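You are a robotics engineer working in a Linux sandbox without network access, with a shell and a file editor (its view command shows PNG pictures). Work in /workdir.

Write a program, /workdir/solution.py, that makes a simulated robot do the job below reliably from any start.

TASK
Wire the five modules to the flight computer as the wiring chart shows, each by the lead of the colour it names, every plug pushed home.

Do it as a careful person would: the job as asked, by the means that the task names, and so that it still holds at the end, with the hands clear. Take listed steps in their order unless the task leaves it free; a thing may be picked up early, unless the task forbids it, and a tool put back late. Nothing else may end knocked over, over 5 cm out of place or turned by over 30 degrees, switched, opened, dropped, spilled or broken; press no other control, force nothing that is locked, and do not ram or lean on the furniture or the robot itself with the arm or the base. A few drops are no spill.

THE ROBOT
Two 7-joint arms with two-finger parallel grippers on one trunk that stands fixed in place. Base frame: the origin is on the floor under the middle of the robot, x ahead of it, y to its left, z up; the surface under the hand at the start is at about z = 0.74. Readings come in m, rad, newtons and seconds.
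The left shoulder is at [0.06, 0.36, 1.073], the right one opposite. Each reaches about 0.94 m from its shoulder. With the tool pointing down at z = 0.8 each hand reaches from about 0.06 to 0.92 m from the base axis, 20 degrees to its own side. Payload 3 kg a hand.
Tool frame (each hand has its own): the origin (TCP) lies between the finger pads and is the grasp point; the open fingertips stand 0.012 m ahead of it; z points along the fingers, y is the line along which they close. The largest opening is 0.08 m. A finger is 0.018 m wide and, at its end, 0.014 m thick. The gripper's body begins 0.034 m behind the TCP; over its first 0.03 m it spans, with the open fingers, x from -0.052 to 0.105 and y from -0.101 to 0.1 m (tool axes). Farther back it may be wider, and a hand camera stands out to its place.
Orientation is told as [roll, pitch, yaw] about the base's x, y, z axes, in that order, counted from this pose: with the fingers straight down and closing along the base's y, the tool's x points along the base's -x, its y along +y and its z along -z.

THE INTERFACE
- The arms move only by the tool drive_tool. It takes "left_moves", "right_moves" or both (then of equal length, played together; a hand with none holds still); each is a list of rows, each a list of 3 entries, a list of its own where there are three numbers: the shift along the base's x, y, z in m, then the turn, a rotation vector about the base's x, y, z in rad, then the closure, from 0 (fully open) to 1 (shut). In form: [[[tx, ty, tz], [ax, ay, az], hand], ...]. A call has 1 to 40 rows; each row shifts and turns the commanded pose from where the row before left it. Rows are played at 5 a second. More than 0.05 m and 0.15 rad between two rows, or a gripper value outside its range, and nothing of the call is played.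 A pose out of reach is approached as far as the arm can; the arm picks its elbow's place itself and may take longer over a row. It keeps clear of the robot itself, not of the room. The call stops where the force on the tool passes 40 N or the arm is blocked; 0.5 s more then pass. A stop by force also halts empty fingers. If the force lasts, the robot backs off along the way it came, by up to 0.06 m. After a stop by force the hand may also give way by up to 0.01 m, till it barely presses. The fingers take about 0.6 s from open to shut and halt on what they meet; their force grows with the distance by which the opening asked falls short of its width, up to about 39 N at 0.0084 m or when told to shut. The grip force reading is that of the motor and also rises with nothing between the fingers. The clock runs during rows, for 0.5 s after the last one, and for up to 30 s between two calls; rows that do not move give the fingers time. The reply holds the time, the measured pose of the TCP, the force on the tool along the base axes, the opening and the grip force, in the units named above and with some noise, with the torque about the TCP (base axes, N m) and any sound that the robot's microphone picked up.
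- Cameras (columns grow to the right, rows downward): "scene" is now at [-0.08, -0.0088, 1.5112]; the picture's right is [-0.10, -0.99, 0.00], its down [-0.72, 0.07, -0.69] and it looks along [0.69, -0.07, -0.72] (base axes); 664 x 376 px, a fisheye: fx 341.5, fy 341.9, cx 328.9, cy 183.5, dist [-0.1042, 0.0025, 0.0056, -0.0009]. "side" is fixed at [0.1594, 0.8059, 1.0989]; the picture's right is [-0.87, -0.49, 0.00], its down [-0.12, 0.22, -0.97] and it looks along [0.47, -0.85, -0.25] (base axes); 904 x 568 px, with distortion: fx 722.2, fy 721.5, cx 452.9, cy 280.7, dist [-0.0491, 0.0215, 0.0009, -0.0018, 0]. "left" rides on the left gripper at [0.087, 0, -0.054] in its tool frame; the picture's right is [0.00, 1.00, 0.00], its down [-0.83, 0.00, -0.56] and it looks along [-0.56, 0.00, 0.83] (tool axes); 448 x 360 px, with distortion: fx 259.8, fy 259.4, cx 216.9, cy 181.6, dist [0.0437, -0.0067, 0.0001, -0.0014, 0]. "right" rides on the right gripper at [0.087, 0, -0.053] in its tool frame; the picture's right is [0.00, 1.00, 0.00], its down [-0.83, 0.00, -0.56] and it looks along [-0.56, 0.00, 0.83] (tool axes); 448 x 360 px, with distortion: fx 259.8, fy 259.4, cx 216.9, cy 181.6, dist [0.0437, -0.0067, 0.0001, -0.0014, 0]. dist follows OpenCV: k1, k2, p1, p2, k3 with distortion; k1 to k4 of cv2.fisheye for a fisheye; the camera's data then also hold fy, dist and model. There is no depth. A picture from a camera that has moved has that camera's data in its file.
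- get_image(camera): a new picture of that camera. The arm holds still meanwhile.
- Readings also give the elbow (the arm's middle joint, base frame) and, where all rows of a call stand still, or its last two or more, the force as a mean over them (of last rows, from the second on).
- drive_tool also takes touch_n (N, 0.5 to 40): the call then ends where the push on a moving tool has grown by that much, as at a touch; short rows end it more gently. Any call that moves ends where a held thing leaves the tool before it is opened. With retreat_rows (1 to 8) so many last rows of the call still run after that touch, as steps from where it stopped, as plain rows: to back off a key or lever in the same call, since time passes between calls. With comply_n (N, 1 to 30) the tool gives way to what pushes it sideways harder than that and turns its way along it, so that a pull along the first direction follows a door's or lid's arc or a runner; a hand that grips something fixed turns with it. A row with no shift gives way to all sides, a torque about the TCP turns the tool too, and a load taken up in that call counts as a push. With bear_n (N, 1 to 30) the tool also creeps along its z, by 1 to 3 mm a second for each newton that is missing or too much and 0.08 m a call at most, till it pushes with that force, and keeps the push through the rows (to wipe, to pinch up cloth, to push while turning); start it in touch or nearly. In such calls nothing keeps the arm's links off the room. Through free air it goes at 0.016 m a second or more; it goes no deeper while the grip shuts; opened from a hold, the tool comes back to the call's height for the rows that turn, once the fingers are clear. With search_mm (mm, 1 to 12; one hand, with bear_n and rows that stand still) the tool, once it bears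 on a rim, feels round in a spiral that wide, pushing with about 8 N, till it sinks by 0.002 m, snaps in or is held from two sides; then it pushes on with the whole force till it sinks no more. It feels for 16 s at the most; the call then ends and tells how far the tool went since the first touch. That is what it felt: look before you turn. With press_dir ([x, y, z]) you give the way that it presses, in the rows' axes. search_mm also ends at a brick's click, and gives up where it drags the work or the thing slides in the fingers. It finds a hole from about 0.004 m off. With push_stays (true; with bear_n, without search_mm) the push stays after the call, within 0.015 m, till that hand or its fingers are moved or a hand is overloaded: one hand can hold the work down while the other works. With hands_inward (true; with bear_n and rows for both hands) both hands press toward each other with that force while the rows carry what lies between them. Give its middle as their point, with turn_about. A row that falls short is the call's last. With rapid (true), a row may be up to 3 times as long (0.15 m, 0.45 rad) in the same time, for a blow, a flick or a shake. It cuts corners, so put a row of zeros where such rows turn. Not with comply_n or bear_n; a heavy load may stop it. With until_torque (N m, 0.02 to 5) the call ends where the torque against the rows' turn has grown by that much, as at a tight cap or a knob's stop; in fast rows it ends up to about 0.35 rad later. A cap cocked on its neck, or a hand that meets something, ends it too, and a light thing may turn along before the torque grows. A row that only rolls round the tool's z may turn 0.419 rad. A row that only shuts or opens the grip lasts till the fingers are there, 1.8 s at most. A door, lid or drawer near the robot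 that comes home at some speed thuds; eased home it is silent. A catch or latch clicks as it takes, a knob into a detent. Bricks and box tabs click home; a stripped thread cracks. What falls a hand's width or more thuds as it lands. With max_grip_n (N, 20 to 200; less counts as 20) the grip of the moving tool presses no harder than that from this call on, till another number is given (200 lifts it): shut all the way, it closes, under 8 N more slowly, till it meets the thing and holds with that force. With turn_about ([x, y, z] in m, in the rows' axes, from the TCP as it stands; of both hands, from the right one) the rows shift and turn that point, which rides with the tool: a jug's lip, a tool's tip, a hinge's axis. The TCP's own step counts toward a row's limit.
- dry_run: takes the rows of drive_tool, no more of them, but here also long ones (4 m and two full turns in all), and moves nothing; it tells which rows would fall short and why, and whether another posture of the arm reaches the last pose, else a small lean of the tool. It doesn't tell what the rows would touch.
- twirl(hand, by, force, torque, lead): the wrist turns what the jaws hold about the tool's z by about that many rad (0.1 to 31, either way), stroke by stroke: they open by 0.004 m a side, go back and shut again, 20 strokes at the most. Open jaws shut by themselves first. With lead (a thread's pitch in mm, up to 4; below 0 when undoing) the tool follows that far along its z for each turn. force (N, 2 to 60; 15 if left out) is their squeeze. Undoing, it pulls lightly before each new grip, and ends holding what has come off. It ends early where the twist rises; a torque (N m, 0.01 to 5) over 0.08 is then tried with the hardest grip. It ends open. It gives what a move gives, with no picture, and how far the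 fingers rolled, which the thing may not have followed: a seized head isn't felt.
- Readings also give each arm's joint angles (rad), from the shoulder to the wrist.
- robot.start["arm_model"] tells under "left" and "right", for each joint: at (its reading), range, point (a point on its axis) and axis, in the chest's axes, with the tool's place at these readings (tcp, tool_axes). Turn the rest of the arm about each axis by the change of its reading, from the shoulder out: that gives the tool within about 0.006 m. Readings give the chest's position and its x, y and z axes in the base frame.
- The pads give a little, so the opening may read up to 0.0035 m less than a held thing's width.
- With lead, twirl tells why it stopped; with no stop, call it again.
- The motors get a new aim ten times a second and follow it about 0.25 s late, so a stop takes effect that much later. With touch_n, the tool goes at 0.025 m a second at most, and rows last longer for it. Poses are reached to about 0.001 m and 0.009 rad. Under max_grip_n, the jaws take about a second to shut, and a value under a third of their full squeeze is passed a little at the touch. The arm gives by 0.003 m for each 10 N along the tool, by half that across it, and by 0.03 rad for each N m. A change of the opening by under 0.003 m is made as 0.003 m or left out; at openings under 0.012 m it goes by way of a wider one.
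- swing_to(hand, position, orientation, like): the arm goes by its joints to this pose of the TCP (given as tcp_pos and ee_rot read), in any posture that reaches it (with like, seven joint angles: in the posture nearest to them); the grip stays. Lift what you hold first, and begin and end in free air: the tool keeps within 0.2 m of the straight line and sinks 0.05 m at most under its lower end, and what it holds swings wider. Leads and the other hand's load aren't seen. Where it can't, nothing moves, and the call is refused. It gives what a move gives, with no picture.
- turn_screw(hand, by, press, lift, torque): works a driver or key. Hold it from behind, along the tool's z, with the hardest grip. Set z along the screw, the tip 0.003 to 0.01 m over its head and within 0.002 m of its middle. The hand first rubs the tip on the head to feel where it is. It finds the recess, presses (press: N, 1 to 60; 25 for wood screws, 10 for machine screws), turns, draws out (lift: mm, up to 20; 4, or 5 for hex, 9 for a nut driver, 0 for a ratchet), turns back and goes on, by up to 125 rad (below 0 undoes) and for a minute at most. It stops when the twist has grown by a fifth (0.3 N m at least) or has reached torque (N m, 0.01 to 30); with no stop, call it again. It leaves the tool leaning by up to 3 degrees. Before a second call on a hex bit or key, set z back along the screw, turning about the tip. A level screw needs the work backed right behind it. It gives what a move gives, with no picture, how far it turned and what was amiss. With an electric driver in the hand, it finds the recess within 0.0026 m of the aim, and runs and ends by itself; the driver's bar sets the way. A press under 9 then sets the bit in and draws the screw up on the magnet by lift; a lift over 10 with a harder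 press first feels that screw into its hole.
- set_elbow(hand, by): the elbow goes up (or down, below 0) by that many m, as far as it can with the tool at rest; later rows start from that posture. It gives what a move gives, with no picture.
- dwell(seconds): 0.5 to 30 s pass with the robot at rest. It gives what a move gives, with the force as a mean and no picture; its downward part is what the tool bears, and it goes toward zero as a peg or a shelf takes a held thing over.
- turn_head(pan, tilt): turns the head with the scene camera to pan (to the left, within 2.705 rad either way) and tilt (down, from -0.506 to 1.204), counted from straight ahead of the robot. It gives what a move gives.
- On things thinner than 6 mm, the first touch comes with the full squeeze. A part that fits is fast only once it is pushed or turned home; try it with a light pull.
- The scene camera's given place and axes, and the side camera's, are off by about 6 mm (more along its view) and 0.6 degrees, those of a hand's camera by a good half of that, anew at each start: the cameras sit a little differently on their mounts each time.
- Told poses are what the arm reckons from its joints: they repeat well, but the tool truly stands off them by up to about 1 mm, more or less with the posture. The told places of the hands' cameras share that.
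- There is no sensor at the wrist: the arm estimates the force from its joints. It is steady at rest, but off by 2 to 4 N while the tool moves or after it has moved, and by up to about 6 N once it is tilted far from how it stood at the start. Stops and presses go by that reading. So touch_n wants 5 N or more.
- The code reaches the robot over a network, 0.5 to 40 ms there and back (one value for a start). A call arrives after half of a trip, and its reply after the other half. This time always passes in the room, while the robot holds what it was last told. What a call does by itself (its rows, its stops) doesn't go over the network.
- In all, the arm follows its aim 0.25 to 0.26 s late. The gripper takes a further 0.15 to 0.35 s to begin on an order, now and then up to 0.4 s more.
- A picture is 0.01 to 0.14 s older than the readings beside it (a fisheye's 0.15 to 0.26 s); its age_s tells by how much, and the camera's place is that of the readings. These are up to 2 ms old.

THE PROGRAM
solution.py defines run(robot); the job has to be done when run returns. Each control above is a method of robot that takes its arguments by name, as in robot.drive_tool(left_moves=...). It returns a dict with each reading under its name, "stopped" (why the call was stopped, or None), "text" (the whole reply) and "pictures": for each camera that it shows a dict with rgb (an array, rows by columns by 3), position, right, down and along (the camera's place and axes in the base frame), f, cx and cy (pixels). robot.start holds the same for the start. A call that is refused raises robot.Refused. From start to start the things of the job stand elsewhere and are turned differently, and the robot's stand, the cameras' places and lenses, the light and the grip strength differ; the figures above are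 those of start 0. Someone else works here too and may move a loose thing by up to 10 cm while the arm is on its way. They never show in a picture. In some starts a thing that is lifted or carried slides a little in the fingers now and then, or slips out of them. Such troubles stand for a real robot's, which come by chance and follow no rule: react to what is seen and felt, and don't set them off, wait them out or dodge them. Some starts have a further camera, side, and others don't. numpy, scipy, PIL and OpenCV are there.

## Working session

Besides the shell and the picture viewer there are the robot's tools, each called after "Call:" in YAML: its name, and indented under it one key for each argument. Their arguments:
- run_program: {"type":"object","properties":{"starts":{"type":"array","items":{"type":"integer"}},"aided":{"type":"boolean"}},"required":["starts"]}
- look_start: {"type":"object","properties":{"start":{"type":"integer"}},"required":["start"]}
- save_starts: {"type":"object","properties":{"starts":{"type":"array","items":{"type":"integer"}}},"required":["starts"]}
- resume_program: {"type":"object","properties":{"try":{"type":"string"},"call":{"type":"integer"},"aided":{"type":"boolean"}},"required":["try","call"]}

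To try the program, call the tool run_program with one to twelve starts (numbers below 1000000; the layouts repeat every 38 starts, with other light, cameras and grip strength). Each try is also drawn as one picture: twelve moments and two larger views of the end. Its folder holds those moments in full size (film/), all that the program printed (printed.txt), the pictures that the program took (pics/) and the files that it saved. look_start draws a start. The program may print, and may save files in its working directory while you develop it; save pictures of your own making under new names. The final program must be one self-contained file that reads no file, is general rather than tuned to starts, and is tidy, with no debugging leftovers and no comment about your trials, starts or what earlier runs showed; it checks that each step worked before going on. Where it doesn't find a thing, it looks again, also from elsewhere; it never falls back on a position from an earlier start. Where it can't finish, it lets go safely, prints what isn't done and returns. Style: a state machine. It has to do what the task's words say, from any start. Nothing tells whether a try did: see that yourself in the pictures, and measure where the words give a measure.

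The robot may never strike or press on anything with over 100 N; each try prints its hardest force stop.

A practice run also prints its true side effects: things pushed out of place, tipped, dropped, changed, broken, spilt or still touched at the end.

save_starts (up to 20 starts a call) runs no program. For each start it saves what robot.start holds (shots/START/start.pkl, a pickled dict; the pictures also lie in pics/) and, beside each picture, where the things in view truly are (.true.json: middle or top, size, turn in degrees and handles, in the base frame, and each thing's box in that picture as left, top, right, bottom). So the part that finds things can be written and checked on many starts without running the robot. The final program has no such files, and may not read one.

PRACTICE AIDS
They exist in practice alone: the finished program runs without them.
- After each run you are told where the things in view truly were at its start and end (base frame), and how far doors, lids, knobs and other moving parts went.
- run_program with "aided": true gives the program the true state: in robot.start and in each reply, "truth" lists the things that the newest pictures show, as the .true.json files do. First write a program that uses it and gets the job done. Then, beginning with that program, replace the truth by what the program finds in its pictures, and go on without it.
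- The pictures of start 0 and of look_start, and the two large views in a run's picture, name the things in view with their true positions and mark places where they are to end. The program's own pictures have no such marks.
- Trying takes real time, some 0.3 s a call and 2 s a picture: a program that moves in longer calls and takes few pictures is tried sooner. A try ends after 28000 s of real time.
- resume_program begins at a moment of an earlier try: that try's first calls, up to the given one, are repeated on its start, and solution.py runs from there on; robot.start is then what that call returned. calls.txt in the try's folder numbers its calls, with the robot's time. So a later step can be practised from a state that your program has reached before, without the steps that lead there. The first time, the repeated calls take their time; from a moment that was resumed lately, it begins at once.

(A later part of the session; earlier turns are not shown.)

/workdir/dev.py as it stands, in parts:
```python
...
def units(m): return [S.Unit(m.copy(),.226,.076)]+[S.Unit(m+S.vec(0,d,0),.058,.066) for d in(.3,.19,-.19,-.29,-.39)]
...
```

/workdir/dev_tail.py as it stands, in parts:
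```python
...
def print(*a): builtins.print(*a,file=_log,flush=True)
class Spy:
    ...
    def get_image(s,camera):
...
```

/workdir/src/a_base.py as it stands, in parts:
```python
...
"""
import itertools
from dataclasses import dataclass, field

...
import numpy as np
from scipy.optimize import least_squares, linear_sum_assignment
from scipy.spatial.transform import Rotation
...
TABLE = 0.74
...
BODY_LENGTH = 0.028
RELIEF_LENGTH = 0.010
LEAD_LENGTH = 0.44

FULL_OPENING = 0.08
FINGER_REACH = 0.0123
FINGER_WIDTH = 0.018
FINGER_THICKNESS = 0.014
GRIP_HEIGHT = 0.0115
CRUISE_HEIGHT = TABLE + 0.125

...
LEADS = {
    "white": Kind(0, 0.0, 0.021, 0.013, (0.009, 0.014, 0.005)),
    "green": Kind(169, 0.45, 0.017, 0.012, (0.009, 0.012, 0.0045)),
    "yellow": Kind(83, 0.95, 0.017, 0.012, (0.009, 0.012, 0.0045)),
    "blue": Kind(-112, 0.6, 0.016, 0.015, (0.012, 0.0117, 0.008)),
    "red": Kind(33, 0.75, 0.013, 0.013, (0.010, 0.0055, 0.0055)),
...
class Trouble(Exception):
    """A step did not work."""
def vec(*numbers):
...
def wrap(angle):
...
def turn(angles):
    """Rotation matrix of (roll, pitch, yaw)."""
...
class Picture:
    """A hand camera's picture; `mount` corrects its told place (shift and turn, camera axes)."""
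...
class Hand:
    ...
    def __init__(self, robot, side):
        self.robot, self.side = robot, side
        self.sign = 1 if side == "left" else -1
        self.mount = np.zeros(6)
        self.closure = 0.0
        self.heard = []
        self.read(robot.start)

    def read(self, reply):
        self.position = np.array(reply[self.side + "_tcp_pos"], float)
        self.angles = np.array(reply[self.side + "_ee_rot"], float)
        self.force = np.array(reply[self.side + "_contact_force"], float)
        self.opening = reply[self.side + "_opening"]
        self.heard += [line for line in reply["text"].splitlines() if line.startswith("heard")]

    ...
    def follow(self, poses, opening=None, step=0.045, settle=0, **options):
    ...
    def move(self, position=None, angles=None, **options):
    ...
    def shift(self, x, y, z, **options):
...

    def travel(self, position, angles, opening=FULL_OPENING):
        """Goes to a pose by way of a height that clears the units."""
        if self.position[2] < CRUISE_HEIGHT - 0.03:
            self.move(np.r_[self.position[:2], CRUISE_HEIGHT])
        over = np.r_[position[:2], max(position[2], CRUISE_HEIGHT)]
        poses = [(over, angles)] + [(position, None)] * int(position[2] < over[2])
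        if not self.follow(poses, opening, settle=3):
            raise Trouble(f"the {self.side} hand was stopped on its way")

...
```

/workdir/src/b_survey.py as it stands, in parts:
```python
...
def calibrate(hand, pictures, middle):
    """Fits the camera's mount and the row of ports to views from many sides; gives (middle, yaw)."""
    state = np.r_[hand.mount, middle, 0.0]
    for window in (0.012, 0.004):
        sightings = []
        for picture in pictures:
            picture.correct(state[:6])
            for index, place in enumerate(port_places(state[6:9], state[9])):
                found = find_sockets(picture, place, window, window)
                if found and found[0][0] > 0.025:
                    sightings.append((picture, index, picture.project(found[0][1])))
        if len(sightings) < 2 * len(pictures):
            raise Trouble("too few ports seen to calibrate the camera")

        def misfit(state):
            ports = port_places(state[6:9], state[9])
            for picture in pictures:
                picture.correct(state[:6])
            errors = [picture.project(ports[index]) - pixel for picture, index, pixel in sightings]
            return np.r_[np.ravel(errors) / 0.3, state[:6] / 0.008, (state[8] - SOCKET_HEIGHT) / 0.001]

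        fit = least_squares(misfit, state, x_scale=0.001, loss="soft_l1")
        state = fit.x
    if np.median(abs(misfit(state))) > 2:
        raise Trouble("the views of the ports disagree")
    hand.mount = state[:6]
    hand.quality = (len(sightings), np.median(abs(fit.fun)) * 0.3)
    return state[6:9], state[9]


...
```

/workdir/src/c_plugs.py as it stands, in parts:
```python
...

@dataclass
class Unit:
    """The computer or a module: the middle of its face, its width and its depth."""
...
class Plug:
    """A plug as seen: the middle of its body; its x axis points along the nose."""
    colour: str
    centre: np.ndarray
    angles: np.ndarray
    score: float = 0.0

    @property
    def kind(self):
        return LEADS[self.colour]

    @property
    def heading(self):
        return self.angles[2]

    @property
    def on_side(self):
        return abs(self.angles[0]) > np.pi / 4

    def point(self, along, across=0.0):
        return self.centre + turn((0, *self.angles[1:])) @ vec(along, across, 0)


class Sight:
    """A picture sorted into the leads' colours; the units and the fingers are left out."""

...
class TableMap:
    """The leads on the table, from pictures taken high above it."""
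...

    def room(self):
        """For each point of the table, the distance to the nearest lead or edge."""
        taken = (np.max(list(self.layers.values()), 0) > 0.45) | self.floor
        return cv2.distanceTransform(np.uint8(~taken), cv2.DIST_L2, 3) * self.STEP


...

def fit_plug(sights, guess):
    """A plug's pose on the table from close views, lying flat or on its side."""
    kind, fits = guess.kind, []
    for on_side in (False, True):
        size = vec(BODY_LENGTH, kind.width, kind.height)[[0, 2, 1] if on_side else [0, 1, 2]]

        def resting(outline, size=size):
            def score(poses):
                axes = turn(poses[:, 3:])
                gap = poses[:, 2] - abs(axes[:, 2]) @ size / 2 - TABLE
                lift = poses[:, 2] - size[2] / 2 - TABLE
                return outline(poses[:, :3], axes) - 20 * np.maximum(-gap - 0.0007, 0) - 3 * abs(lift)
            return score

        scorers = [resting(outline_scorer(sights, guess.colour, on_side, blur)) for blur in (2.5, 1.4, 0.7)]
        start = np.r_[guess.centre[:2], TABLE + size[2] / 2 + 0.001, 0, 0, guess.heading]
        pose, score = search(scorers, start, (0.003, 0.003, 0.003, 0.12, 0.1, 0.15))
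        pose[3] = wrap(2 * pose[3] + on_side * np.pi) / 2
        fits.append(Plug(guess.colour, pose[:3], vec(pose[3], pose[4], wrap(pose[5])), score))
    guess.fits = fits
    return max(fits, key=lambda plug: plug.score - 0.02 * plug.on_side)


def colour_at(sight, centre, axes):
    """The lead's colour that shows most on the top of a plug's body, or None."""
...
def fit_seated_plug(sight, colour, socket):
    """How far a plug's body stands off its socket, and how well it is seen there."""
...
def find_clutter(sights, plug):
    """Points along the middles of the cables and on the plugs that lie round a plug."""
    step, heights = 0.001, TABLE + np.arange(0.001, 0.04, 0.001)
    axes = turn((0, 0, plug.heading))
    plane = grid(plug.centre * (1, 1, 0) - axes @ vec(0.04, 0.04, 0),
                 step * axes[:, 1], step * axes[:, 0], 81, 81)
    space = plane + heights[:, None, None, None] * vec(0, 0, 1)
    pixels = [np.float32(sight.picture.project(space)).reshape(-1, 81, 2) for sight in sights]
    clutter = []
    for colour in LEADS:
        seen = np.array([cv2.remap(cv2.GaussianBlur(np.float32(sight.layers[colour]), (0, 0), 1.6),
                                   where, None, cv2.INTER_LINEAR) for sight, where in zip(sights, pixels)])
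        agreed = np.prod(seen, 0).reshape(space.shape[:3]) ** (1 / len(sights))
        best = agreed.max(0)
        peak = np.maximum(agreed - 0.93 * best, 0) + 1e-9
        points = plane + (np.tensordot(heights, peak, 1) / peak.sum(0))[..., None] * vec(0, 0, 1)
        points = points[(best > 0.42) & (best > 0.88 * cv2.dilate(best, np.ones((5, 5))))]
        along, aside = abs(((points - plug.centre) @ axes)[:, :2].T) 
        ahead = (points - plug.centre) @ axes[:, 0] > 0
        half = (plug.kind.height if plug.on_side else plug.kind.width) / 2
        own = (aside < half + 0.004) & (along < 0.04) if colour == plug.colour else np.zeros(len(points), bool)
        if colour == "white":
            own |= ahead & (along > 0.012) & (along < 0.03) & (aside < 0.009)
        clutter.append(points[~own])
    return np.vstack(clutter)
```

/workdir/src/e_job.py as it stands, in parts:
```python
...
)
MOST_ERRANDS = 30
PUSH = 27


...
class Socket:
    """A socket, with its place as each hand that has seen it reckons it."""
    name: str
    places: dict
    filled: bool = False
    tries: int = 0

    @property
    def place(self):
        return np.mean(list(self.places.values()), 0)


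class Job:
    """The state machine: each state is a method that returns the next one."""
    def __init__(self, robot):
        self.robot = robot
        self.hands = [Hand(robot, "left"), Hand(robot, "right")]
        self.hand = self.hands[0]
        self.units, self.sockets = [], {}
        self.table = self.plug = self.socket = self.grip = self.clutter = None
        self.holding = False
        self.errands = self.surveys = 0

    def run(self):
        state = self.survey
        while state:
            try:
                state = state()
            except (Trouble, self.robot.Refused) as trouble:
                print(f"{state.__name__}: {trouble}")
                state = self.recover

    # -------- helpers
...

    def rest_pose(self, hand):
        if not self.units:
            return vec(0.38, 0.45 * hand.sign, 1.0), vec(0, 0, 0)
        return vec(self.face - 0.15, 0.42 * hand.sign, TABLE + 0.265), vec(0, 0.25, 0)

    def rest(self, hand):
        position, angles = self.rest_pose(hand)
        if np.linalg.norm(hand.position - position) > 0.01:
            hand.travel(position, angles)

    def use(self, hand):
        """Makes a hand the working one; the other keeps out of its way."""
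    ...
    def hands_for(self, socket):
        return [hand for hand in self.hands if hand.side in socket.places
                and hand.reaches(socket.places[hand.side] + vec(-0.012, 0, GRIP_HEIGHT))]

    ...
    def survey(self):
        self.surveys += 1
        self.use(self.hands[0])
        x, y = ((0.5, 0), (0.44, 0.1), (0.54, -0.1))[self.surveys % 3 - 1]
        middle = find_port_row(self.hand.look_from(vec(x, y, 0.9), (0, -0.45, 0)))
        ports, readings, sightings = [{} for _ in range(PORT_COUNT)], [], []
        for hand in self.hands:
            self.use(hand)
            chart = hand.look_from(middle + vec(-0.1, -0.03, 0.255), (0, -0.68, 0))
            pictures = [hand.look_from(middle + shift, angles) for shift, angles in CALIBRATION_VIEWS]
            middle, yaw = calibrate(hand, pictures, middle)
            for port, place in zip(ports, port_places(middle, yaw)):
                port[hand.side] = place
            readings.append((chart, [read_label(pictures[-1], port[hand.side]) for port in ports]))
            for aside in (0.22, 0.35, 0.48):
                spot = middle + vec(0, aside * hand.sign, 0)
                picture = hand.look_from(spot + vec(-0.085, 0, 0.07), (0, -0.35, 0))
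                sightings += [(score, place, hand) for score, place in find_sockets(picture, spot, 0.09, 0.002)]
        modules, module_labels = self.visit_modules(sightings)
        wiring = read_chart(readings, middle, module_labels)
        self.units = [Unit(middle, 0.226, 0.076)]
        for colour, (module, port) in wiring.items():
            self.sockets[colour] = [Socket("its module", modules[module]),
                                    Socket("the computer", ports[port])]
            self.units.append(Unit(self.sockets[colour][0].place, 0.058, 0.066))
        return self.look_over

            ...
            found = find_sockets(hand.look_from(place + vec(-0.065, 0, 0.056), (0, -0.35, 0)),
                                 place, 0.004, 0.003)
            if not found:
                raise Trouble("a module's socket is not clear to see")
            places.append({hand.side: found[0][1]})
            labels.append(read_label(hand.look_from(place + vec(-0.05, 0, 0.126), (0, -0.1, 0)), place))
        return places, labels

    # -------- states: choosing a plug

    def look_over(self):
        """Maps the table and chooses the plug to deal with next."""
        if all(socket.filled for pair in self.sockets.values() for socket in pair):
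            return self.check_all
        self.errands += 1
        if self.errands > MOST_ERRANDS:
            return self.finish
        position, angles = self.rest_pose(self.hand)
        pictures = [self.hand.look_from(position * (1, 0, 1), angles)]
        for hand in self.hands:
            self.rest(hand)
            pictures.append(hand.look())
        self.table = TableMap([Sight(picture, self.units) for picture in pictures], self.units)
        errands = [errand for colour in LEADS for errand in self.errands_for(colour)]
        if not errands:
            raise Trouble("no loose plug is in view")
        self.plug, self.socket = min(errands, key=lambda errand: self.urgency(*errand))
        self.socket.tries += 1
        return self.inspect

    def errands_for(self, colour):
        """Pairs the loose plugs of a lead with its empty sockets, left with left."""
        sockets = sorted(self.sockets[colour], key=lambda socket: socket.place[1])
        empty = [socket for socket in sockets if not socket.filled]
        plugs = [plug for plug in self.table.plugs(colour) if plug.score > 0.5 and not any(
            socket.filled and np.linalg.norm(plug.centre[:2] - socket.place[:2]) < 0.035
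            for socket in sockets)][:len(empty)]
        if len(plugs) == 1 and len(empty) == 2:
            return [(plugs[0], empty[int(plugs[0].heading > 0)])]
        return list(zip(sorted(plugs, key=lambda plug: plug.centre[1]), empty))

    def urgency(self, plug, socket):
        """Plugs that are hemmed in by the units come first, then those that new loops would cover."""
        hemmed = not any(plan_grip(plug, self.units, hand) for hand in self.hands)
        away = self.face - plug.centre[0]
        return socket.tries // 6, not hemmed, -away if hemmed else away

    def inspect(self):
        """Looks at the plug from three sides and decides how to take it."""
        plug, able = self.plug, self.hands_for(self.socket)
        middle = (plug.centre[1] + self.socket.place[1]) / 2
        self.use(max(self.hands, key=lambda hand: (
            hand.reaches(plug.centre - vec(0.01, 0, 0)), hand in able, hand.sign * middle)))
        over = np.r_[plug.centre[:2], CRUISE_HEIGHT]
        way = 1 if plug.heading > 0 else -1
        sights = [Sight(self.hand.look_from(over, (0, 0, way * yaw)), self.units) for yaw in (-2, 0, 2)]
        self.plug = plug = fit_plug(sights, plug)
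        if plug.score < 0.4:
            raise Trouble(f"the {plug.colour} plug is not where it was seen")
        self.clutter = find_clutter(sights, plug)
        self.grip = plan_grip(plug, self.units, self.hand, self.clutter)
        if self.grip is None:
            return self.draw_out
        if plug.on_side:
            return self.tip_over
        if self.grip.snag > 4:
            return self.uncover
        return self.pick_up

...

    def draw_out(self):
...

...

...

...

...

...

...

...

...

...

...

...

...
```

```bash
cd /workdir && cp -r src src_v1 && python3 - <<'E'
import re
def sub(f,a,b,n=1):
    s=open(f).read(); assert s.count(a)>=1,(f,a); open(f,'w').write(s.replace(a,b) if n==0 else s.replace(a,b,n))
A='src/a_base.py'
sub(A,'from dataclasses import dataclass, field','from dataclasses import dataclass, field')
sub(A,'least_squares, linear_sum_assignment','least_squares')
sub(A,'''RELIEF_LENGTH = 0.010
LEAD_LENGTH = 0.44
''','''LEAD_LENGTH = 0.44
''')
sub(A,'''GRIP_HEIGHT = 0.0115
CRUISE_HEIGHT''','''HIGH_GRIP = 0.0115
DEEP_GRIP = 0.0085
CARRY_HEIGHT = TABLE + 0.075
CRUISE_HEIGHT''')
sub(A,'''        self.read(robot.start)
''','''        self.read(robot.start)
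        self.first_joints = self.joints
''')
sub(A,'''        self.force = np.array(reply[self.side + "_contact_force"], float)
''','''        self.joints = list(reply[self.side + "_joint angles"])
''')
s=open(A).read(); i=s.index('    def travel(')
open(A,'w').write(s[:i]+'''    def travel(self, position, angles, opening=FULL_OPENING, slack=0.004):
        """Goes to a pose by way of a height that clears the units."""
        if self.position[2] < CRUISE_HEIGHT - 0.03:
            self.move(np.r_[self.position[:2], CRUISE_HEIGHT])
        over = np.r_[position[:2], max(position[2], CRUISE_HEIGHT)]
        poses = [(over, angles)] + [(position, None)] * int(position[2] < over[2])
        if not self.follow(poses, opening, settle=3):
            raise Trouble(f"the {self.side} hand was stopped on its way")
        if np.linalg.norm(self.position - position) > slack:
            raise Trouble(f"the {self.side} hand falls short of its goal")

    def unwind(self):
        """Wide turns of the hand wind the arm up; this gives it its first posture back."""
        if abs(self.joints[0] - self.first_joints[0]) > 0.4:
            self.read(self.robot.swing_to(hand=self.side, position=self.position.tolist(),
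                                          orientation=self.angles.tolist(), like=self.first_joints))

    def bearing(self, position):
        """The direction from the shoulder to a place."""
        return np.arctan2(position[1] - 0.36 * self.sign, position[0] - 0.06)

    def reaches(self, position, angles=(0, 0, 0)):
        wrist = position + turn(angles) @ vec(0, 0, 0.21)
        twist = self.sign * (angles[2] - self.bearing(position))
        return (np.linalg.norm(wrist - vec(0.06, 0.36 * self.sign, 1.073)) < 0.808
                and -3.4 < twist < 2.45 and abs(angles[2]) < 3.05)

    def look(self):
        data = self.robot.get_image(camera=self.side)["pictures"][self.side]
        return Picture(data, self.mount)

    def look_from(self, position, angles):
        self.travel(position, angles, slack=0.06)
        return self.look()
''')
sub('src/b_survey.py','    hand.quality = (len(sightings), np.median(abs(fit.fun)) * 0.3)\n','')
sub('src/b_survey.py','''        fit = least_squares(misfit, state, x_scale=0.001, loss="soft_l1")
        state = fit.x
''','''        state = least_squares(misfit, state, x_scale=0.001, loss="soft_l1").x
''')
C='src/c_plugs.py'
sub(C,'''    def point(self, along, across=0.0):
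        return self.centre + turn((0, *self.angles[1:])) @ vec(along, across, 0)
''','''    @property
    def section(self):
        """The body's width and height as it lies."""
        return (self.kind.width, self.kind.height)[::-1 if self.on_side else 1]

    def point(self, along, across=0.0):
        return self.centre + turn((0, *self.angles[1:])) @ vec(along, across, 0)

    def top(self):
        """Points all over the top of its strain relief, body and nose, with a margin."""
        (width, height), nose = self.section, self.kind.nose
        parts = ((-0.025, -0.015, 0.007, 0.007), (-0.015, 0.015, width, height),
                 (0.015, 0.015 + nose[0], nose[1], nose[2]))
        points = [(along, across, tall / 2) for first, last, wide, tall in parts
                  for along in np.arange(first, last, 0.001)
                  for across in np.arange(-wide / 2 - 0.002, wide / 2 + 0.0025, 0.001)]
        return self.centre + np.array(points) @ turn((0, *self.angles[1:])).T
''')
sub(C,'''    def room(self):
        """For each point of the table, the distance to the nearest lead or edge."""
        taken = (np.max(list(self.layers.values()), 0) > 0.45) | self.floor
''','''    def room(self, colour):
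        """For each point of the table, the distance to its edge or to a lead of another colour."""
        taken = (np.max([self.layers[other] for other in LEADS if other != colour], 0) > 0.45) | self.floor
''')
sub(C,'''def fit_plug(sights, guess):
    """A plug's pose on the table from close views, lying flat or on its side."""
    kind, fits = guess.kind, []
    for on_side in (False, True):''','''def fit_plug(sights, guess, lies=(False, True)):
    """A plug's pose on the table from close views; `lies` tells if it may be flat or on its side."""
    kind, fits = guess.kind, []
    for on_side in lies:''')
sub(C,'    guess.fits = fits\n','')
sub(C,'''        along, aside = abs(((points - plug.centre) @ axes)[:, :2].T) 
        ahead = (points - plug.centre) @ axes[:, 0] > 0
        half = (plug.kind.height if plug.on_side else plug.kind.width) / 2
        own = (aside < half + 0.004) & (along < 0.04) if colour == plug.colour else np.zeros(len(points), bool)
        if colour == "white":
            own |= ahead & (along > 0.012) & (along < 0.03) & (aside < 0.009)
        clutter.append(points[~own])
''','''        along, aside, _ = ((points - plug.centre) @ axes).T
        own = (abs(aside) < plug.section[0] / 2 + 0.004) & (colour == plug.colour)
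        nose = (along > 0.012) & (along < 0.03) & (abs(aside) < 0.009) & (colour == "white")
        clutter.append(points[~own & ~nose])
''')
sub(C,'"""Points along the middles of the cables and on the plugs that lie round a plug."""','"""Points along the middles of the cables that lie round a plug."""')
E
cat > src/d_grip.py <<'E'


# ---------------------------------------------------------------- planning a grip

MIDDLE_GRIPS = (-0.0015, -0.005, 0.002)
END_GRIPS = (0.01, 0.016, 0.02, -0.012, -0.02)


@dataclass
class Grip:
    """A pose of the hand round a plug. Only a square grip is fit to push the plug home."""
    position: np.ndarray
    angles: np.ndarray
    opening: float
    offset: np.ndarray  # the plug's middle, in the hand's axes
    along: float = 0.0  # how far ahead of its middle the plug is held
    tilt: float = 0.0  # the hand's pitch against the plug
    square: bool = True
    snag: float = 0.0
    cost: float = 0.0


@functools.cache
def hand_outline(opening):
    """Points on the underside of the hand, from the TCP: x ahead, y to the left, z up."""
    body = itertools.product((-0.027, 0, 0.027), np.linspace(-0.101, 0.101, 41), (0.034,))
    box = itertools.product((0.04, 0.055), (-0.03, 0, 0.03), (0.042,))
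    camera = itertools.product((-0.113, -0.094, -0.075), (-0.03, 0, 0.03), (0.046,))
    fingers = [(x, side * (opening / 2 + FINGER_THICKNESS + 0.28 * (z + FINGER_REACH)), z)
               for x in (-FINGER_WIDTH / 2, FINGER_WIDTH / 2) for side in (-1, 1)
               for z in np.linspace(-FINGER_REACH, 0.034, 6)]
    return np.array([*body, *box, *camera, *fingers])


def keeps_clear(units, position, angles, opening, margin=0.002):
    """Whether the hand stays off the table and the units."""
    points = position + hand_outline(opening) @ turn(angles).T
    near = [unit for unit in units if np.linalg.norm(unit.face - position) < 0.15 + unit.width / 2]
    return points[:, 2].min() > TABLE + 0.001 and all(
        np.all(points[:, 2] > unit.height(points, margin) + margin) for unit in near)


def snag(clutter, position, angles, opening):
    """How much of the clutter the fingers would press on or pinch, roughly in mm of cable."""
    x, y, z = ((clutter - position) @ turn(angles)).T
    inside = (np.clip((FINGER_WIDTH / 2 + 0.003 - abs(x)) / 0.002, 0, 1)
              * np.clip((opening / 2 + FINGER_THICKNESS + 0.002 - abs(y)) / 0.006, 0, 1))
    return np.sum(inside * np.clip((z + FINGER_REACH + 0.0005) / 0.004, 0, 1)) / 2


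def possible_grips(plug, units, hand, alongs=MIDDLE_GRIPS + END_GRIPS):
    """The grips on a plug that the hand reaches without touching the table or a unit."""
    width, height = plug.section
    pitch = plug.angles[1] if abs(plug.angles[1]) > 0.07 else 0.0
    for along, lean, tilt, depth, gap in itertools.product(
            alongs, (0, 0.09, -0.09, 0.17, -0.17), (0, 0.3, -0.3), (DEEP_GRIP, HIGH_GRIP), (0.005, 0.003)):
        if depth == DEEP_GRIP and (lean or tilt):
            continue
        centre = plug.centre.copy()
        lying = TABLE + height / 2 + abs(np.sin(lean)) * width / 2 + abs(np.sin(pitch)) * BODY_LENGTH / 2
        centre[2] = lying if centre[2] < lying + 0.0015 else centre[2]
        spot = centre + turn((0, pitch, plug.heading)) @ vec(along, 0, 0)
        for backward in (False, True):
            angles = vec(lean, tilt + (-pitch if backward else pitch), wrap(plug.heading + np.pi * backward))
            position = spot + turn(angles) @ vec(0, 0, depth)
            if hand.reaches(position, angles) and keeps_clear(units, position, angles, width + 2 * gap):
                square = along in MIDDLE_GRIPS and not (lean or tilt or backward or plug.on_side)
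                cost = (2.5 * (not square) + 12 * abs(lean) + 5 * abs(tilt) + 2 * backward + 0.5 * (gap < 0.004)
                        + 150 * abs(along - MIDDLE_GRIPS[0]) + 0.7 * (depth == HIGH_GRIP))
                yield Grip(position, angles, width + 2 * gap, (centre - position) @ turn(angles),
                           along, tilt, square, cost=cost)


def plan_grip(plug, units, hand, clutter, failed):
    """The best grip on a plug among clutter, away from the places where one has failed, or None."""
    alongs = [along for along in MIDDLE_GRIPS + END_GRIPS
              if all(abs(along - other) > 0.007 for other in failed)]
    grips = list(possible_grips(plug, units, hand, alongs))
    for grip in grips:
        doubt = vec(0, 0, 0.003 * (abs(grip.offset[2]) < 0.01 and not grip.tilt))
        grip.snag = snag(clutter, grip.position - doubt, grip.angles, grip.opening)
    return min(grips, key=lambda grip: grip.cost + grip.snag, default=None)
E
sed -i 's/^import itertools/import functools\nimport itertools/' src/a_base.py
python3 - <<'E'
s=open('/workdir/src/e_job.py').read()
i=s.index('    # -------- states: choosing a plug')
head=s[:i]
head=head.replace('''MOST_ERRANDS = 30
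PUSH = 27
''','''MOST_ERRANDS = 45
MOST_CHECKS = 8
MOST_TROUBLES = 60
PUSH = 27
LOOP_DEPTH = 0.2  # how far a lead hangs out from the units once both its plugs are in
''')
head=head.replace('''    """A socket, with its place as each hand that has seen it reckons it."""
    name: str
    places: dict
    filled: bool = False
    tries: int = 0
''','''    """A socket, with its place as each hand that has seen it reckons it, and how its plug fares."""
    name: str
    colour: str
    places: dict
    filled: bool = False
    tries: int = 0
    plug_place: np.ndarray = field(default_factory=lambda: np.zeros(3))
    misses: int = 0  # tries since the plug last moved
    failed_grips: list = field(default_factory=list)
    felt_on_side: bool = False
''').replace('@dataclass\nclass Socket','@dataclass(eq=False)\nclass Socket')
head=head.replace('''        self.units, self.sockets = [], {}
        self.table = self.plug = self.socket = self.grip = self.clutter = None
        self.holding = False
        self.errands = self.surveys = 0

    def run(self):
        state = self.survey
        while state:
            try:
                state = state()
            except (Trouble, self.robot.Refused) as trouble:
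                print(f"{state.__name__}: {trouble}")
                state = self.recover
''','''        self.units, self.sockets, self.loose, self.decoys = [], [], [], []
        self.table = self.plug = self.socket = self.grip = self.clutter = None
        self.holding = self.parking = False
        self.errands = self.surveys = self.checks = self.troubles = 0

    def run(self):
        state = self.survey
        while state and self.troubles < MOST_TROUBLES + 3:
            try:
                state = state()
            except (Trouble, self.robot.Refused) as trouble:
                print(f"{state.__name__}: {trouble}")
                self.troubles += 1
                state = self.recover
        undone = [f"the {socket.colour} lead is not plugged into {socket.name}"
                  for socket in self.sockets if not socket.filled]
        if not self.sockets:
            undone = ["the sockets or the chart could not be made out, so nothing is wired"]
        print("Not done: " + "; ".join(undone) if undone else "All five modules are wired.")
''')
head=head.replace('''    def rest_pose(self, hand):''','''    def away(self, plug):
        """How far a plug lies before the units."""
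        return self.face - plug.centre[0]

    def partner(self, socket):
        """The socket for the other end of the lead."""
        return next(other for other in self.sockets if other.colour == socket.colour and other is not socket)

    def rest_pose(self, hand):''')
head=head.replace('''            hand.travel(position, angles)

    def use''','''            hand.travel(position, angles, slack=0.06)
        hand.unwind()

    def use''').replace('GRIP_HEIGHT','HIGH_GRIP')
head=head.replace('''            self.sockets[colour] = [Socket("its module", modules[module]),
                                    Socket("the computer", ports[port])]
            self.units.append(Unit(self.sockets[colour][0].place, 0.058, 0.066))
''','''            self.sockets += [Socket("the computer", colour, ports[port]),
                             Socket("its module", colour, modules[module])]
            self.units.append(Unit(self.sockets[-1].place, 0.058, 0.066))
        self.sockets.sort(key=lambda socket: socket.place[1])
''')
tail='''    # -------- states: choosing a plug

    def look_over(self):
        """Maps the table and chooses the plug to deal with next."""
        popped = any("pop" in sound for hand in self.hands for sound in hand.heard)
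        if popped or all(socket.filled for socket in self.sockets):
            return self.check_all
        self.errands += 1
        if self.errands > MOST_ERRANDS:
            return self.finish
        self.rest(self.hand)
        self.use(self.hand)
        pictures = [hand.look() for hand in self.hands]
        position, angles = self.rest_pose(self.hand)
        pictures.append(self.hand.look_from(position * (1, 0, 1), angles))
        self.table = TableMap([Sight(picture, self.units) for picture in pictures], self.units)
        errands = [errand for colour in LEADS for errand in self.errands_for(colour)]
        if not errands:
            return self.check_all
        self.loose = [plug for plug, _ in errands if plug.score > 0.5]
        (self.plug, self.socket), self.parking = self.choose(errands)
        self.socket.tries += 1
        return self.inspect

    def errands_for(self, colour):
        """Pairs the loose plugs of a lead with its empty sockets, left with left."""
        sockets = [socket for socket in self.sockets if socket.colour == colour]
        empty = [socket for socket in sockets if not socket.filled]
        known = [socket.place for socket in sockets if socket.filled]
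        known += [decoy.centre for decoy in self.decoys if decoy.colour == colour]
        plugs = [plug for plug in self.table.plugs(colour) if plug.score > 0.2 and all(
            np.linalg.norm(plug.centre[:2] - place[:2]) > 0.035 for place in known)][:len(empty)]
        plugs = [plug for plug in plugs if plug.score > 0.5] or plugs[:1]
        if len(plugs) == 1 and len(empty) == 2:
            return [(plugs[0], empty[int(plugs[0].heading > 0)])]
        return list(zip(sorted(plugs, key=lambda plug: plug.centre[1]), empty))

    def choose(self, errands):
        """The next errand (plug, socket), and whether the plug is only to be laid aside.

        Plugs that the units hem in are drawn out first. Then the nearest go in, but no lead is
        closed to a loop over a loose plug: lifting that one would pull the lead out again.
        """
        def rank(errand):
            return errand[1].tries // 6 + (errand[0].score <= 0.5)

        def covers(errand):
            ends = errand[1].place[1], self.partner(errand[1]).place[1]
            return self.partner(errand[1]).filled and any(
                plug is not errand[0] and self.away(plug) < LOOP_DEPTH
                and min(ends) - 0.04 < plug.centre[1] < max(ends) + 0.04 for plug, _ in errands)

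        lowest = min(map(rank, errands))
        errands = sorted((errand for errand in errands if rank(errand) == lowest),
                         key=lambda errand: self.away(errand[0]))
        for errand in reversed(errands):
            if not any(any(possible_grips(errand[0], self.units, hand)) for hand in self.hands):
                in_the_way = [(plug, socket) for plug, socket in errands
                              if self.away(errand[0]) < self.away(plug) < 0.1
                              and abs(plug.centre[1] - errand[0].centre[1]) < 0.045]
                return (in_the_way[-1], True) if in_the_way else (errand, False)
        errands.sort(key=lambda errand: errand[1] is not self.socket or self.parking)
        near = [errand for errand in errands if self.away(errand[0]) < LOOP_DEPTH] or errands
        free = [errand for errand in near if not covers(errand)]
        return (free[0], False) if free else (near[0], True)

    def inspect(self):
        """Looks at the plug from three sides and decides how to take it."""
        plug, socket = self.plug, self.socket
        self.use(max(self.hands, key=lambda hand: (
            hand.reaches(plug.centre + vec(0, 0, HIGH_GRIP)),
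            hand.reaches(plug.centre + vec(0, 0, HIGH_GRIP), plug.angles) and hand in self.hands_for(socket),
            hand.sign * (plug.centre[1] + socket.place[1]))))
        hand, over = self.hand, np.r_[plug.centre[:2], CRUISE_HEIGHT]
        yaws = hand.sign * np.linspace(-2, min(2, 1.85 + hand.sign * hand.bearing(over)), 3)
        sights = [Sight(hand.look_from(over, (0, 0, yaw)), self.units)
                  for yaw in sorted(yaws, reverse=bool(plug.heading < 0))]
        others = [other for other in self.loose if other is not plug
                  and np.linalg.norm(other.centre - plug.centre) < 0.06]
        self.plug = plug = fit_plug(sights, plug, (True,) if socket.felt_on_side else (False, True))
        if plug.score < 0.4:
            self.decoys.append(plug)
            raise Trouble(f"the {plug.colour} plug is not where it seemed to be")
        others = [fit_plug(sights, other) for other in others]
        others += [Plug(other.colour, other.place - vec(BODY_LENGTH / 2, 0, 0), np.zeros(3))
                   for other in self.sockets if other.filled and self.away(plug) < 0.09]
        self.clutter = np.vstack([find_clutter(sights, plug)] + [other.top() for other in others])
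        socket.misses, socket.felt_on_side = socket.misses + 1, False
        if np.linalg.norm(plug.centre - socket.plug_place) > 0.005:
            socket.plug_place, socket.misses, socket.failed_grips = plug.centre, 0, []
        return self.decide

    def decide(self):
        """Takes the plug if the fingers fit round it; what has left it unmoved is not repeated."""
        plug, misses = self.plug, self.socket.misses
        if not any(possible_grips(plug, self.units, self.hand)):
            return self.drag if misses % 2 else self.rake
        if plug.on_side and misses % 3 < 2 and not self.parking and self.tipping_starts():
            return self.tip_over
        self.grip = plan_grip(plug, self.units, self.hand, self.clutter, self.socket.failed_grips)
        if self.grip is None or (self.grip.snag > 8 and misses % 2 == 0) or misses % 4 == 3:
            return self.drag
        self.socket.failed_grips.append(self.grip.along)
        return self.pick_up

    # -------- states: making a plug free to take

    def rake(self):
        """Draws a plug away from the units with the closed fingertips behind it."""
        hand, plug = self.hand, self.plug
        edge = max(plug.point(along, across)[0] for along in (-0.014, 0.004)
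                   for across in (-plug.section[0] / 2, plug.section[0] / 2))
        position, angles = vec(edge + 0.008, plug.point(-0.008)[1], TABLE + 0.0205), vec(0, -0.3, 0)
        if not keeps_clear(self.units, position, angles, 0.0, 0.001):
            return self.drag
        hand.travel(position + vec(0, 0, 0.03), angles, 0.0)
        if not hand.move(position, step=0.005, touch_n=6):
            raise Trouble("the fingers do not get in behind the plug")
        hand.shift(min(self.away(plug) - 0.072, -0.025), 0, 0, step=0.005, touch_n=10)
        hand.shift(0.005, 0, 0.04)
        return self.look_over

    def drag(self):
        """Presses lightly on a plug's top and slides it off the units or out of the clutter."""
        hand, plug = self.hand, self.plug
        way = vec(-1, 0, 0)
        if self.away(plug) > 0.07:
            way = turn((0, 0, plug.heading + (0, np.pi, 1, -1)[self.socket.tries % 4]))[:, 0]
            way[0] = min(way[0], 0) if self.away(plug) < 0.15 else max(way[0], 0)
        spot = plug.point(-0.003) - 0.005 * way + vec(0, 0, plug.section[1] / 2 + FINGER_REACH)
        spot[0] = min(spot[0], self.face - 0.012)
        pitch = 0 if keeps_clear(self.units, spot, (0, 0, 0), 0.0) else -0.3
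        hand.travel(spot + vec(0, 0, 0.02), (0, pitch, 0), 0.0)
        if hand.shift(0, 0, -0.026, step=0.002, touch_n=5):
            raise Trouble("the fingers miss the plug")
        pressed = hand.position - vec(0, 0, 0.002)
        hand.follow([(pressed, None), (pressed + 0.045 * way, None)], step=0.004, touch_n=25)
        hand.shift(0, 0, 0.04)
        return self.look_over

    def tipping_starts(self):
        """The free poses beside a plug on its side from which to push it over, and the push's way."""
        plug, starts = self.plug, []
        angles = vec(0, 0, plug.heading % np.pi - np.pi / 2)
        for way in (turn(angles)[:, 0], -turn(angles)[:, 0]):
            start = plug.centre - way * (plug.section[0] / 2 + FINGER_WIDTH / 2 + 0.002)
            start[2] = TABLE + FINGER_REACH + plug.section[1] - 0.004
            if all(self.hand.reaches(place, angles) and keeps_clear(self.units, place, angles, 0.0)
                   and snag(self.clutter, place, angles, 0.0) < 8 for place in (start, start + 0.025 * way)):
                starts.append((start, angles, way))
        return starts

    def tip_over(self):
        """Rolls a plug that lies on its side flat, by a push along a rising arc."""
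        hand, starts = self.hand, self.tipping_starts()
        start, angles, way = starts[self.socket.tries % len(starts)]
        hand.travel(start + vec(0, 0, 0.03), angles, 0.0)
        if not hand.move(start, step=0.005, touch_n=6):
            raise Trouble("the fingers do not get in beside the plug")
        width, lever = self.plug.section[0], start[2] - FINGER_REACH - TABLE
        arc = np.linspace(0, 1.3, 13) - np.arctan2(width, lever)
        path = np.hypot(width, lever) * (np.outer(np.sin(arc), way)
                                         + np.outer(np.cos(np.minimum(arc, 0)), (0, 0, 1.4)))
        hand.follow([(start + 0.002 * way + point, None) for point in path - path[0]])
        hand.shift(0, 0, 0.04)
        return self.look_over

    # -------- states: moving a plug

    def take(self, grip):
        """Brings the fingers down round the plug and shuts them."""
        hand = self.hand
        hand.travel(grip.position + turn(grip.angles) @ vec(0, 0, 0.03), grip.angles, grip.opening)
        if not hand.move(grip.position, step=0.005, touch_n=8):
            raise Trouble("the fingers meet something beside the plug")
        hand.move(grip.position, grip.angles)
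        hand.grip(0.0)
        if hand.opening < 0.003:
            raise Trouble("the fingers shut on nothing")

    def pick_up(self):
        """Takes the plug and slides it out from under any cable that crosses it."""
        hand, plug, grip = self.hand, self.plug, self.grip
        self.take(grip)
        self.holding = True
        along, aside, up = ((self.clutter - plug.centre) @ turn((0, *plug.angles[1:]))).T
        over = along[(abs(aside) < 0.004) & (up > 0.003) & (along < 0.028)]
        if len(over) > 4:
            way = (plug.point(0.04) - plug.centre) * (1 if over.mean() < grip.along else -1)
            hand.shift(way[0] if self.away(plug) > 0.15 else min(way[0], 0), way[1], 0.002,
                       step=0.005, touch_n=10)
        excess = hand.opening - plug.kind.width
        self.socket.felt_on_side = excess < -0.0014 and -0.0014 < hand.opening - plug.kind.height < 0
        sound = grip.square and grip.snag < 4 and -0.0014 <= excess < 0.001
        if sound and not self.parking and hand in self.hands_for(self.socket):
            return self.bring_near
        return self.put_down

    def carry(self, position, angles):
        """Takes the held plug gently over the other leads to a place above the table."""
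        hand = self.hand
        poses = [(np.r_[hand.position[:2], CARRY_HEIGHT], None), (np.r_[position[:2], CARRY_HEIGHT], angles)]
        if not hand.follow(poses, step=0.005, touch_n=10) or hand.opening < 0.003:
            raise Trouble("the plug was held back or slipped out")

    def bring_near(self):
        """Carries the plug to a place before its socket and checks its colour."""
        hand = self.hand
        self.carry(self.socket.places[hand.side] - vec(0.085, 0, 0), (0, 0, 0))
        axes = turn(hand.angles)
        seen = colour_at(Sight(hand.look(), []), hand.position + axes @ self.grip.offset, axes)
        if (seen or "white") != self.plug.colour:
            raise Trouble(f"the plug in the fingers is not {self.plug.colour}")
        return self.push_home

    def push_home(self):
        """Sets the nose into the socket, feeling for it if need be, and pushes till it snaps."""
        hand, nose = self.hand, self.plug.kind.nose[0]
        home = self.socket.places[hand.side] + vec(-BODY_LENGTH / 2, 0, 0.001) - self.grip.offset
        before = home - vec(nose + 0.006, 0, 0)
        poses = [(before + vec(0, 0, 0.02), (0, 0, 0)), (before, None)]
        if not hand.follow(poses, step=0.005, touch_n=10):
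            raise Trouble("something is in the way before the socket")
        hand.move(before, (0, 0, 0))
        sounds = len(hand.heard)

        def snapped():
            return any("snap" in sound for sound in hand.heard[sounds:])

        def entered():
            return hand.position[0] - home[0] + nose

        hand.move(home + vec(0.01, 0, 0), step=0.002, touch_n=10)
        for _ in range(2):
            if not snapped() and -0.002 < entered() < 0.003:
                hand.follow([], settle=5, bear_n=14, search_mm=4, press_dir=[1, 0, 0])
            if entered() > 0.002 and hand.opening > 0.003:
                hand.shift(0.012, 0, 0, step=0.002, touch_n=PUSH)
            if snapped():
                self.socket.filled = True
                self.let_go()
                return self.look_over
        hand.move(before - vec(0.02, 0, 0), step=0.005, touch_n=30)
        raise Trouble(f"the {self.plug.colour} plug did not go home")

    def let_go(self):
        hand = self.hand
        hand.grip(min(hand.opening + 0.007, FULL_OPENING))
        self.holding = False
        hand.move(hand.position + turn(hand.angles) @ vec(0, 0, 0.035), step=0.01)

    def free_spot(self):
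        """A free place of the table from which the plug can be taken squarely."""
        hand, socket, partner = self.hand, self.socket, self.partner(self.socket)
        points = self.table.points[::4, ::4].reshape(-1, 3)
        away = self.face - points[:, 0]
        wish = vec(self.face - 0.14, 0.7 * hand.position[1] + 0.3 * socket.place[1], points[0, 2])
        cost = np.linalg.norm(points - wish, axis=1)
        cost -= 6 * np.minimum(self.table.room(socket.colour)[::4, ::4].ravel(), 0.028)
        cost += (away < (LOOP_DEPTH + 0.015 if self.parking else 0.12)) | (away > 0.275)
        cost += partner.filled * (np.linalg.norm(points - partner.place, axis=1) > LEAD_LENGTH - 0.02)
        for plug in self.loose:
            if np.linalg.norm(plug.centre - self.plug.centre) > 0.012:
                cost += 0.3 * (np.linalg.norm(points - plug.centre, axis=1) < 0.055)
        return next(points[index] for index in np.argsort(cost)
                    if hand.reaches(points[index] + vec(0.025, 0, 0))
                    and any(taker.reaches(points[index] + vec(0.025, 0, 0)) for taker in self.hands_for(socket)))

    def put_down(self):
        """Lays the held plug where it can be taken anew."""
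        heading = np.clip(self.plug.heading, -1.3, 1.3)
        angles = vec(0, self.grip.tilt, wrap(self.grip.angles[2] + heading - self.plug.heading))
        self.carry(self.free_spot() - turn(angles) @ self.grip.offset, angles)
        return self.set_down

    def set_down(self):
        """Lowers the held plug to the table and lets go."""
        hand = self.hand
        self.holding = False
        height = TABLE + self.plug.section[1] / 2 - (turn(hand.angles) @ self.grip.offset)[2]
        for _ in range(2):
            if hand.move(np.r_[hand.position[:2], height], step=0.005, touch_n=7):
                break
        self.let_go()
        return self.look_over

    # -------- states: troubles, checks and the end

    def recover(self):
        """After any trouble: lays down what is held, lifts the hand and looks again."""
        hand = self.hand
        if self.holding and hand.opening > 0.003:
            self.holding = False
            return self.put_down
        self.let_go()
        if self.troubles >= MOST_TROUBLES or (not self.sockets and self.surveys > 5):
            return self.finish
        return self.look_over if self.sockets else self.survey

    def check_all(self):
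        """Looks at every socket; a plug that stands off is pushed again, a missing one sought."""
        self.checks += 1
        self.decoys = []
        for hand in self.hands:
            hand.heard = []
        for socket in self.sockets:
            self.use(max(self.hands_for(socket), key=lambda hand: hand.sign * socket.place[1]))
            hand, place = self.hand, socket.places[self.hand.side]
            side = hand.sign * (1 if self.checks % 2 else -1)
            picture = hand.look_from(vec(place[0] - 0.03, place[1] + 0.05 * side, CRUISE_HEIGHT + 0.01),
                                     (0, 0, side * np.pi / 2))
            gap, score = fit_seated_plug(Sight(picture, []), socket.colour, place)
            socket.filled = score > 0.3 and gap < 0.002
            if score > 0.3 and not socket.filled and self.checks < MOST_CHECKS:
                self.socket = socket
                self.plug = Plug(socket.colour, place - vec(BODY_LENGTH / 2 + gap, 0, 0), np.zeros(3))
                return self.push_again
        done = all(socket.filled for socket in self.sockets)
        return self.finish if done or self.checks >= MOST_CHECKS else self.look_over

    def push_again(self):
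        """Takes a plug that sits in its socket but is not home, and pushes it."""
        offset = vec(0.0015, 0, -HIGH_GRIP)
        self.take(Grip(self.plug.centre - offset, np.zeros(3), self.plug.kind.width + 0.01, offset))
        self.hand.shift(0.015, 0, 0, step=0.002, touch_n=PUSH)
        self.let_go()
        return self.check_all

    def finish(self):
        for hand in self.hands:
            self.rest(hand)


def run(robot):
    Job(robot).run()
'''
open('/workdir/src/e_job.py','w').write(head+tail)
E
```

```text
(no output)
```

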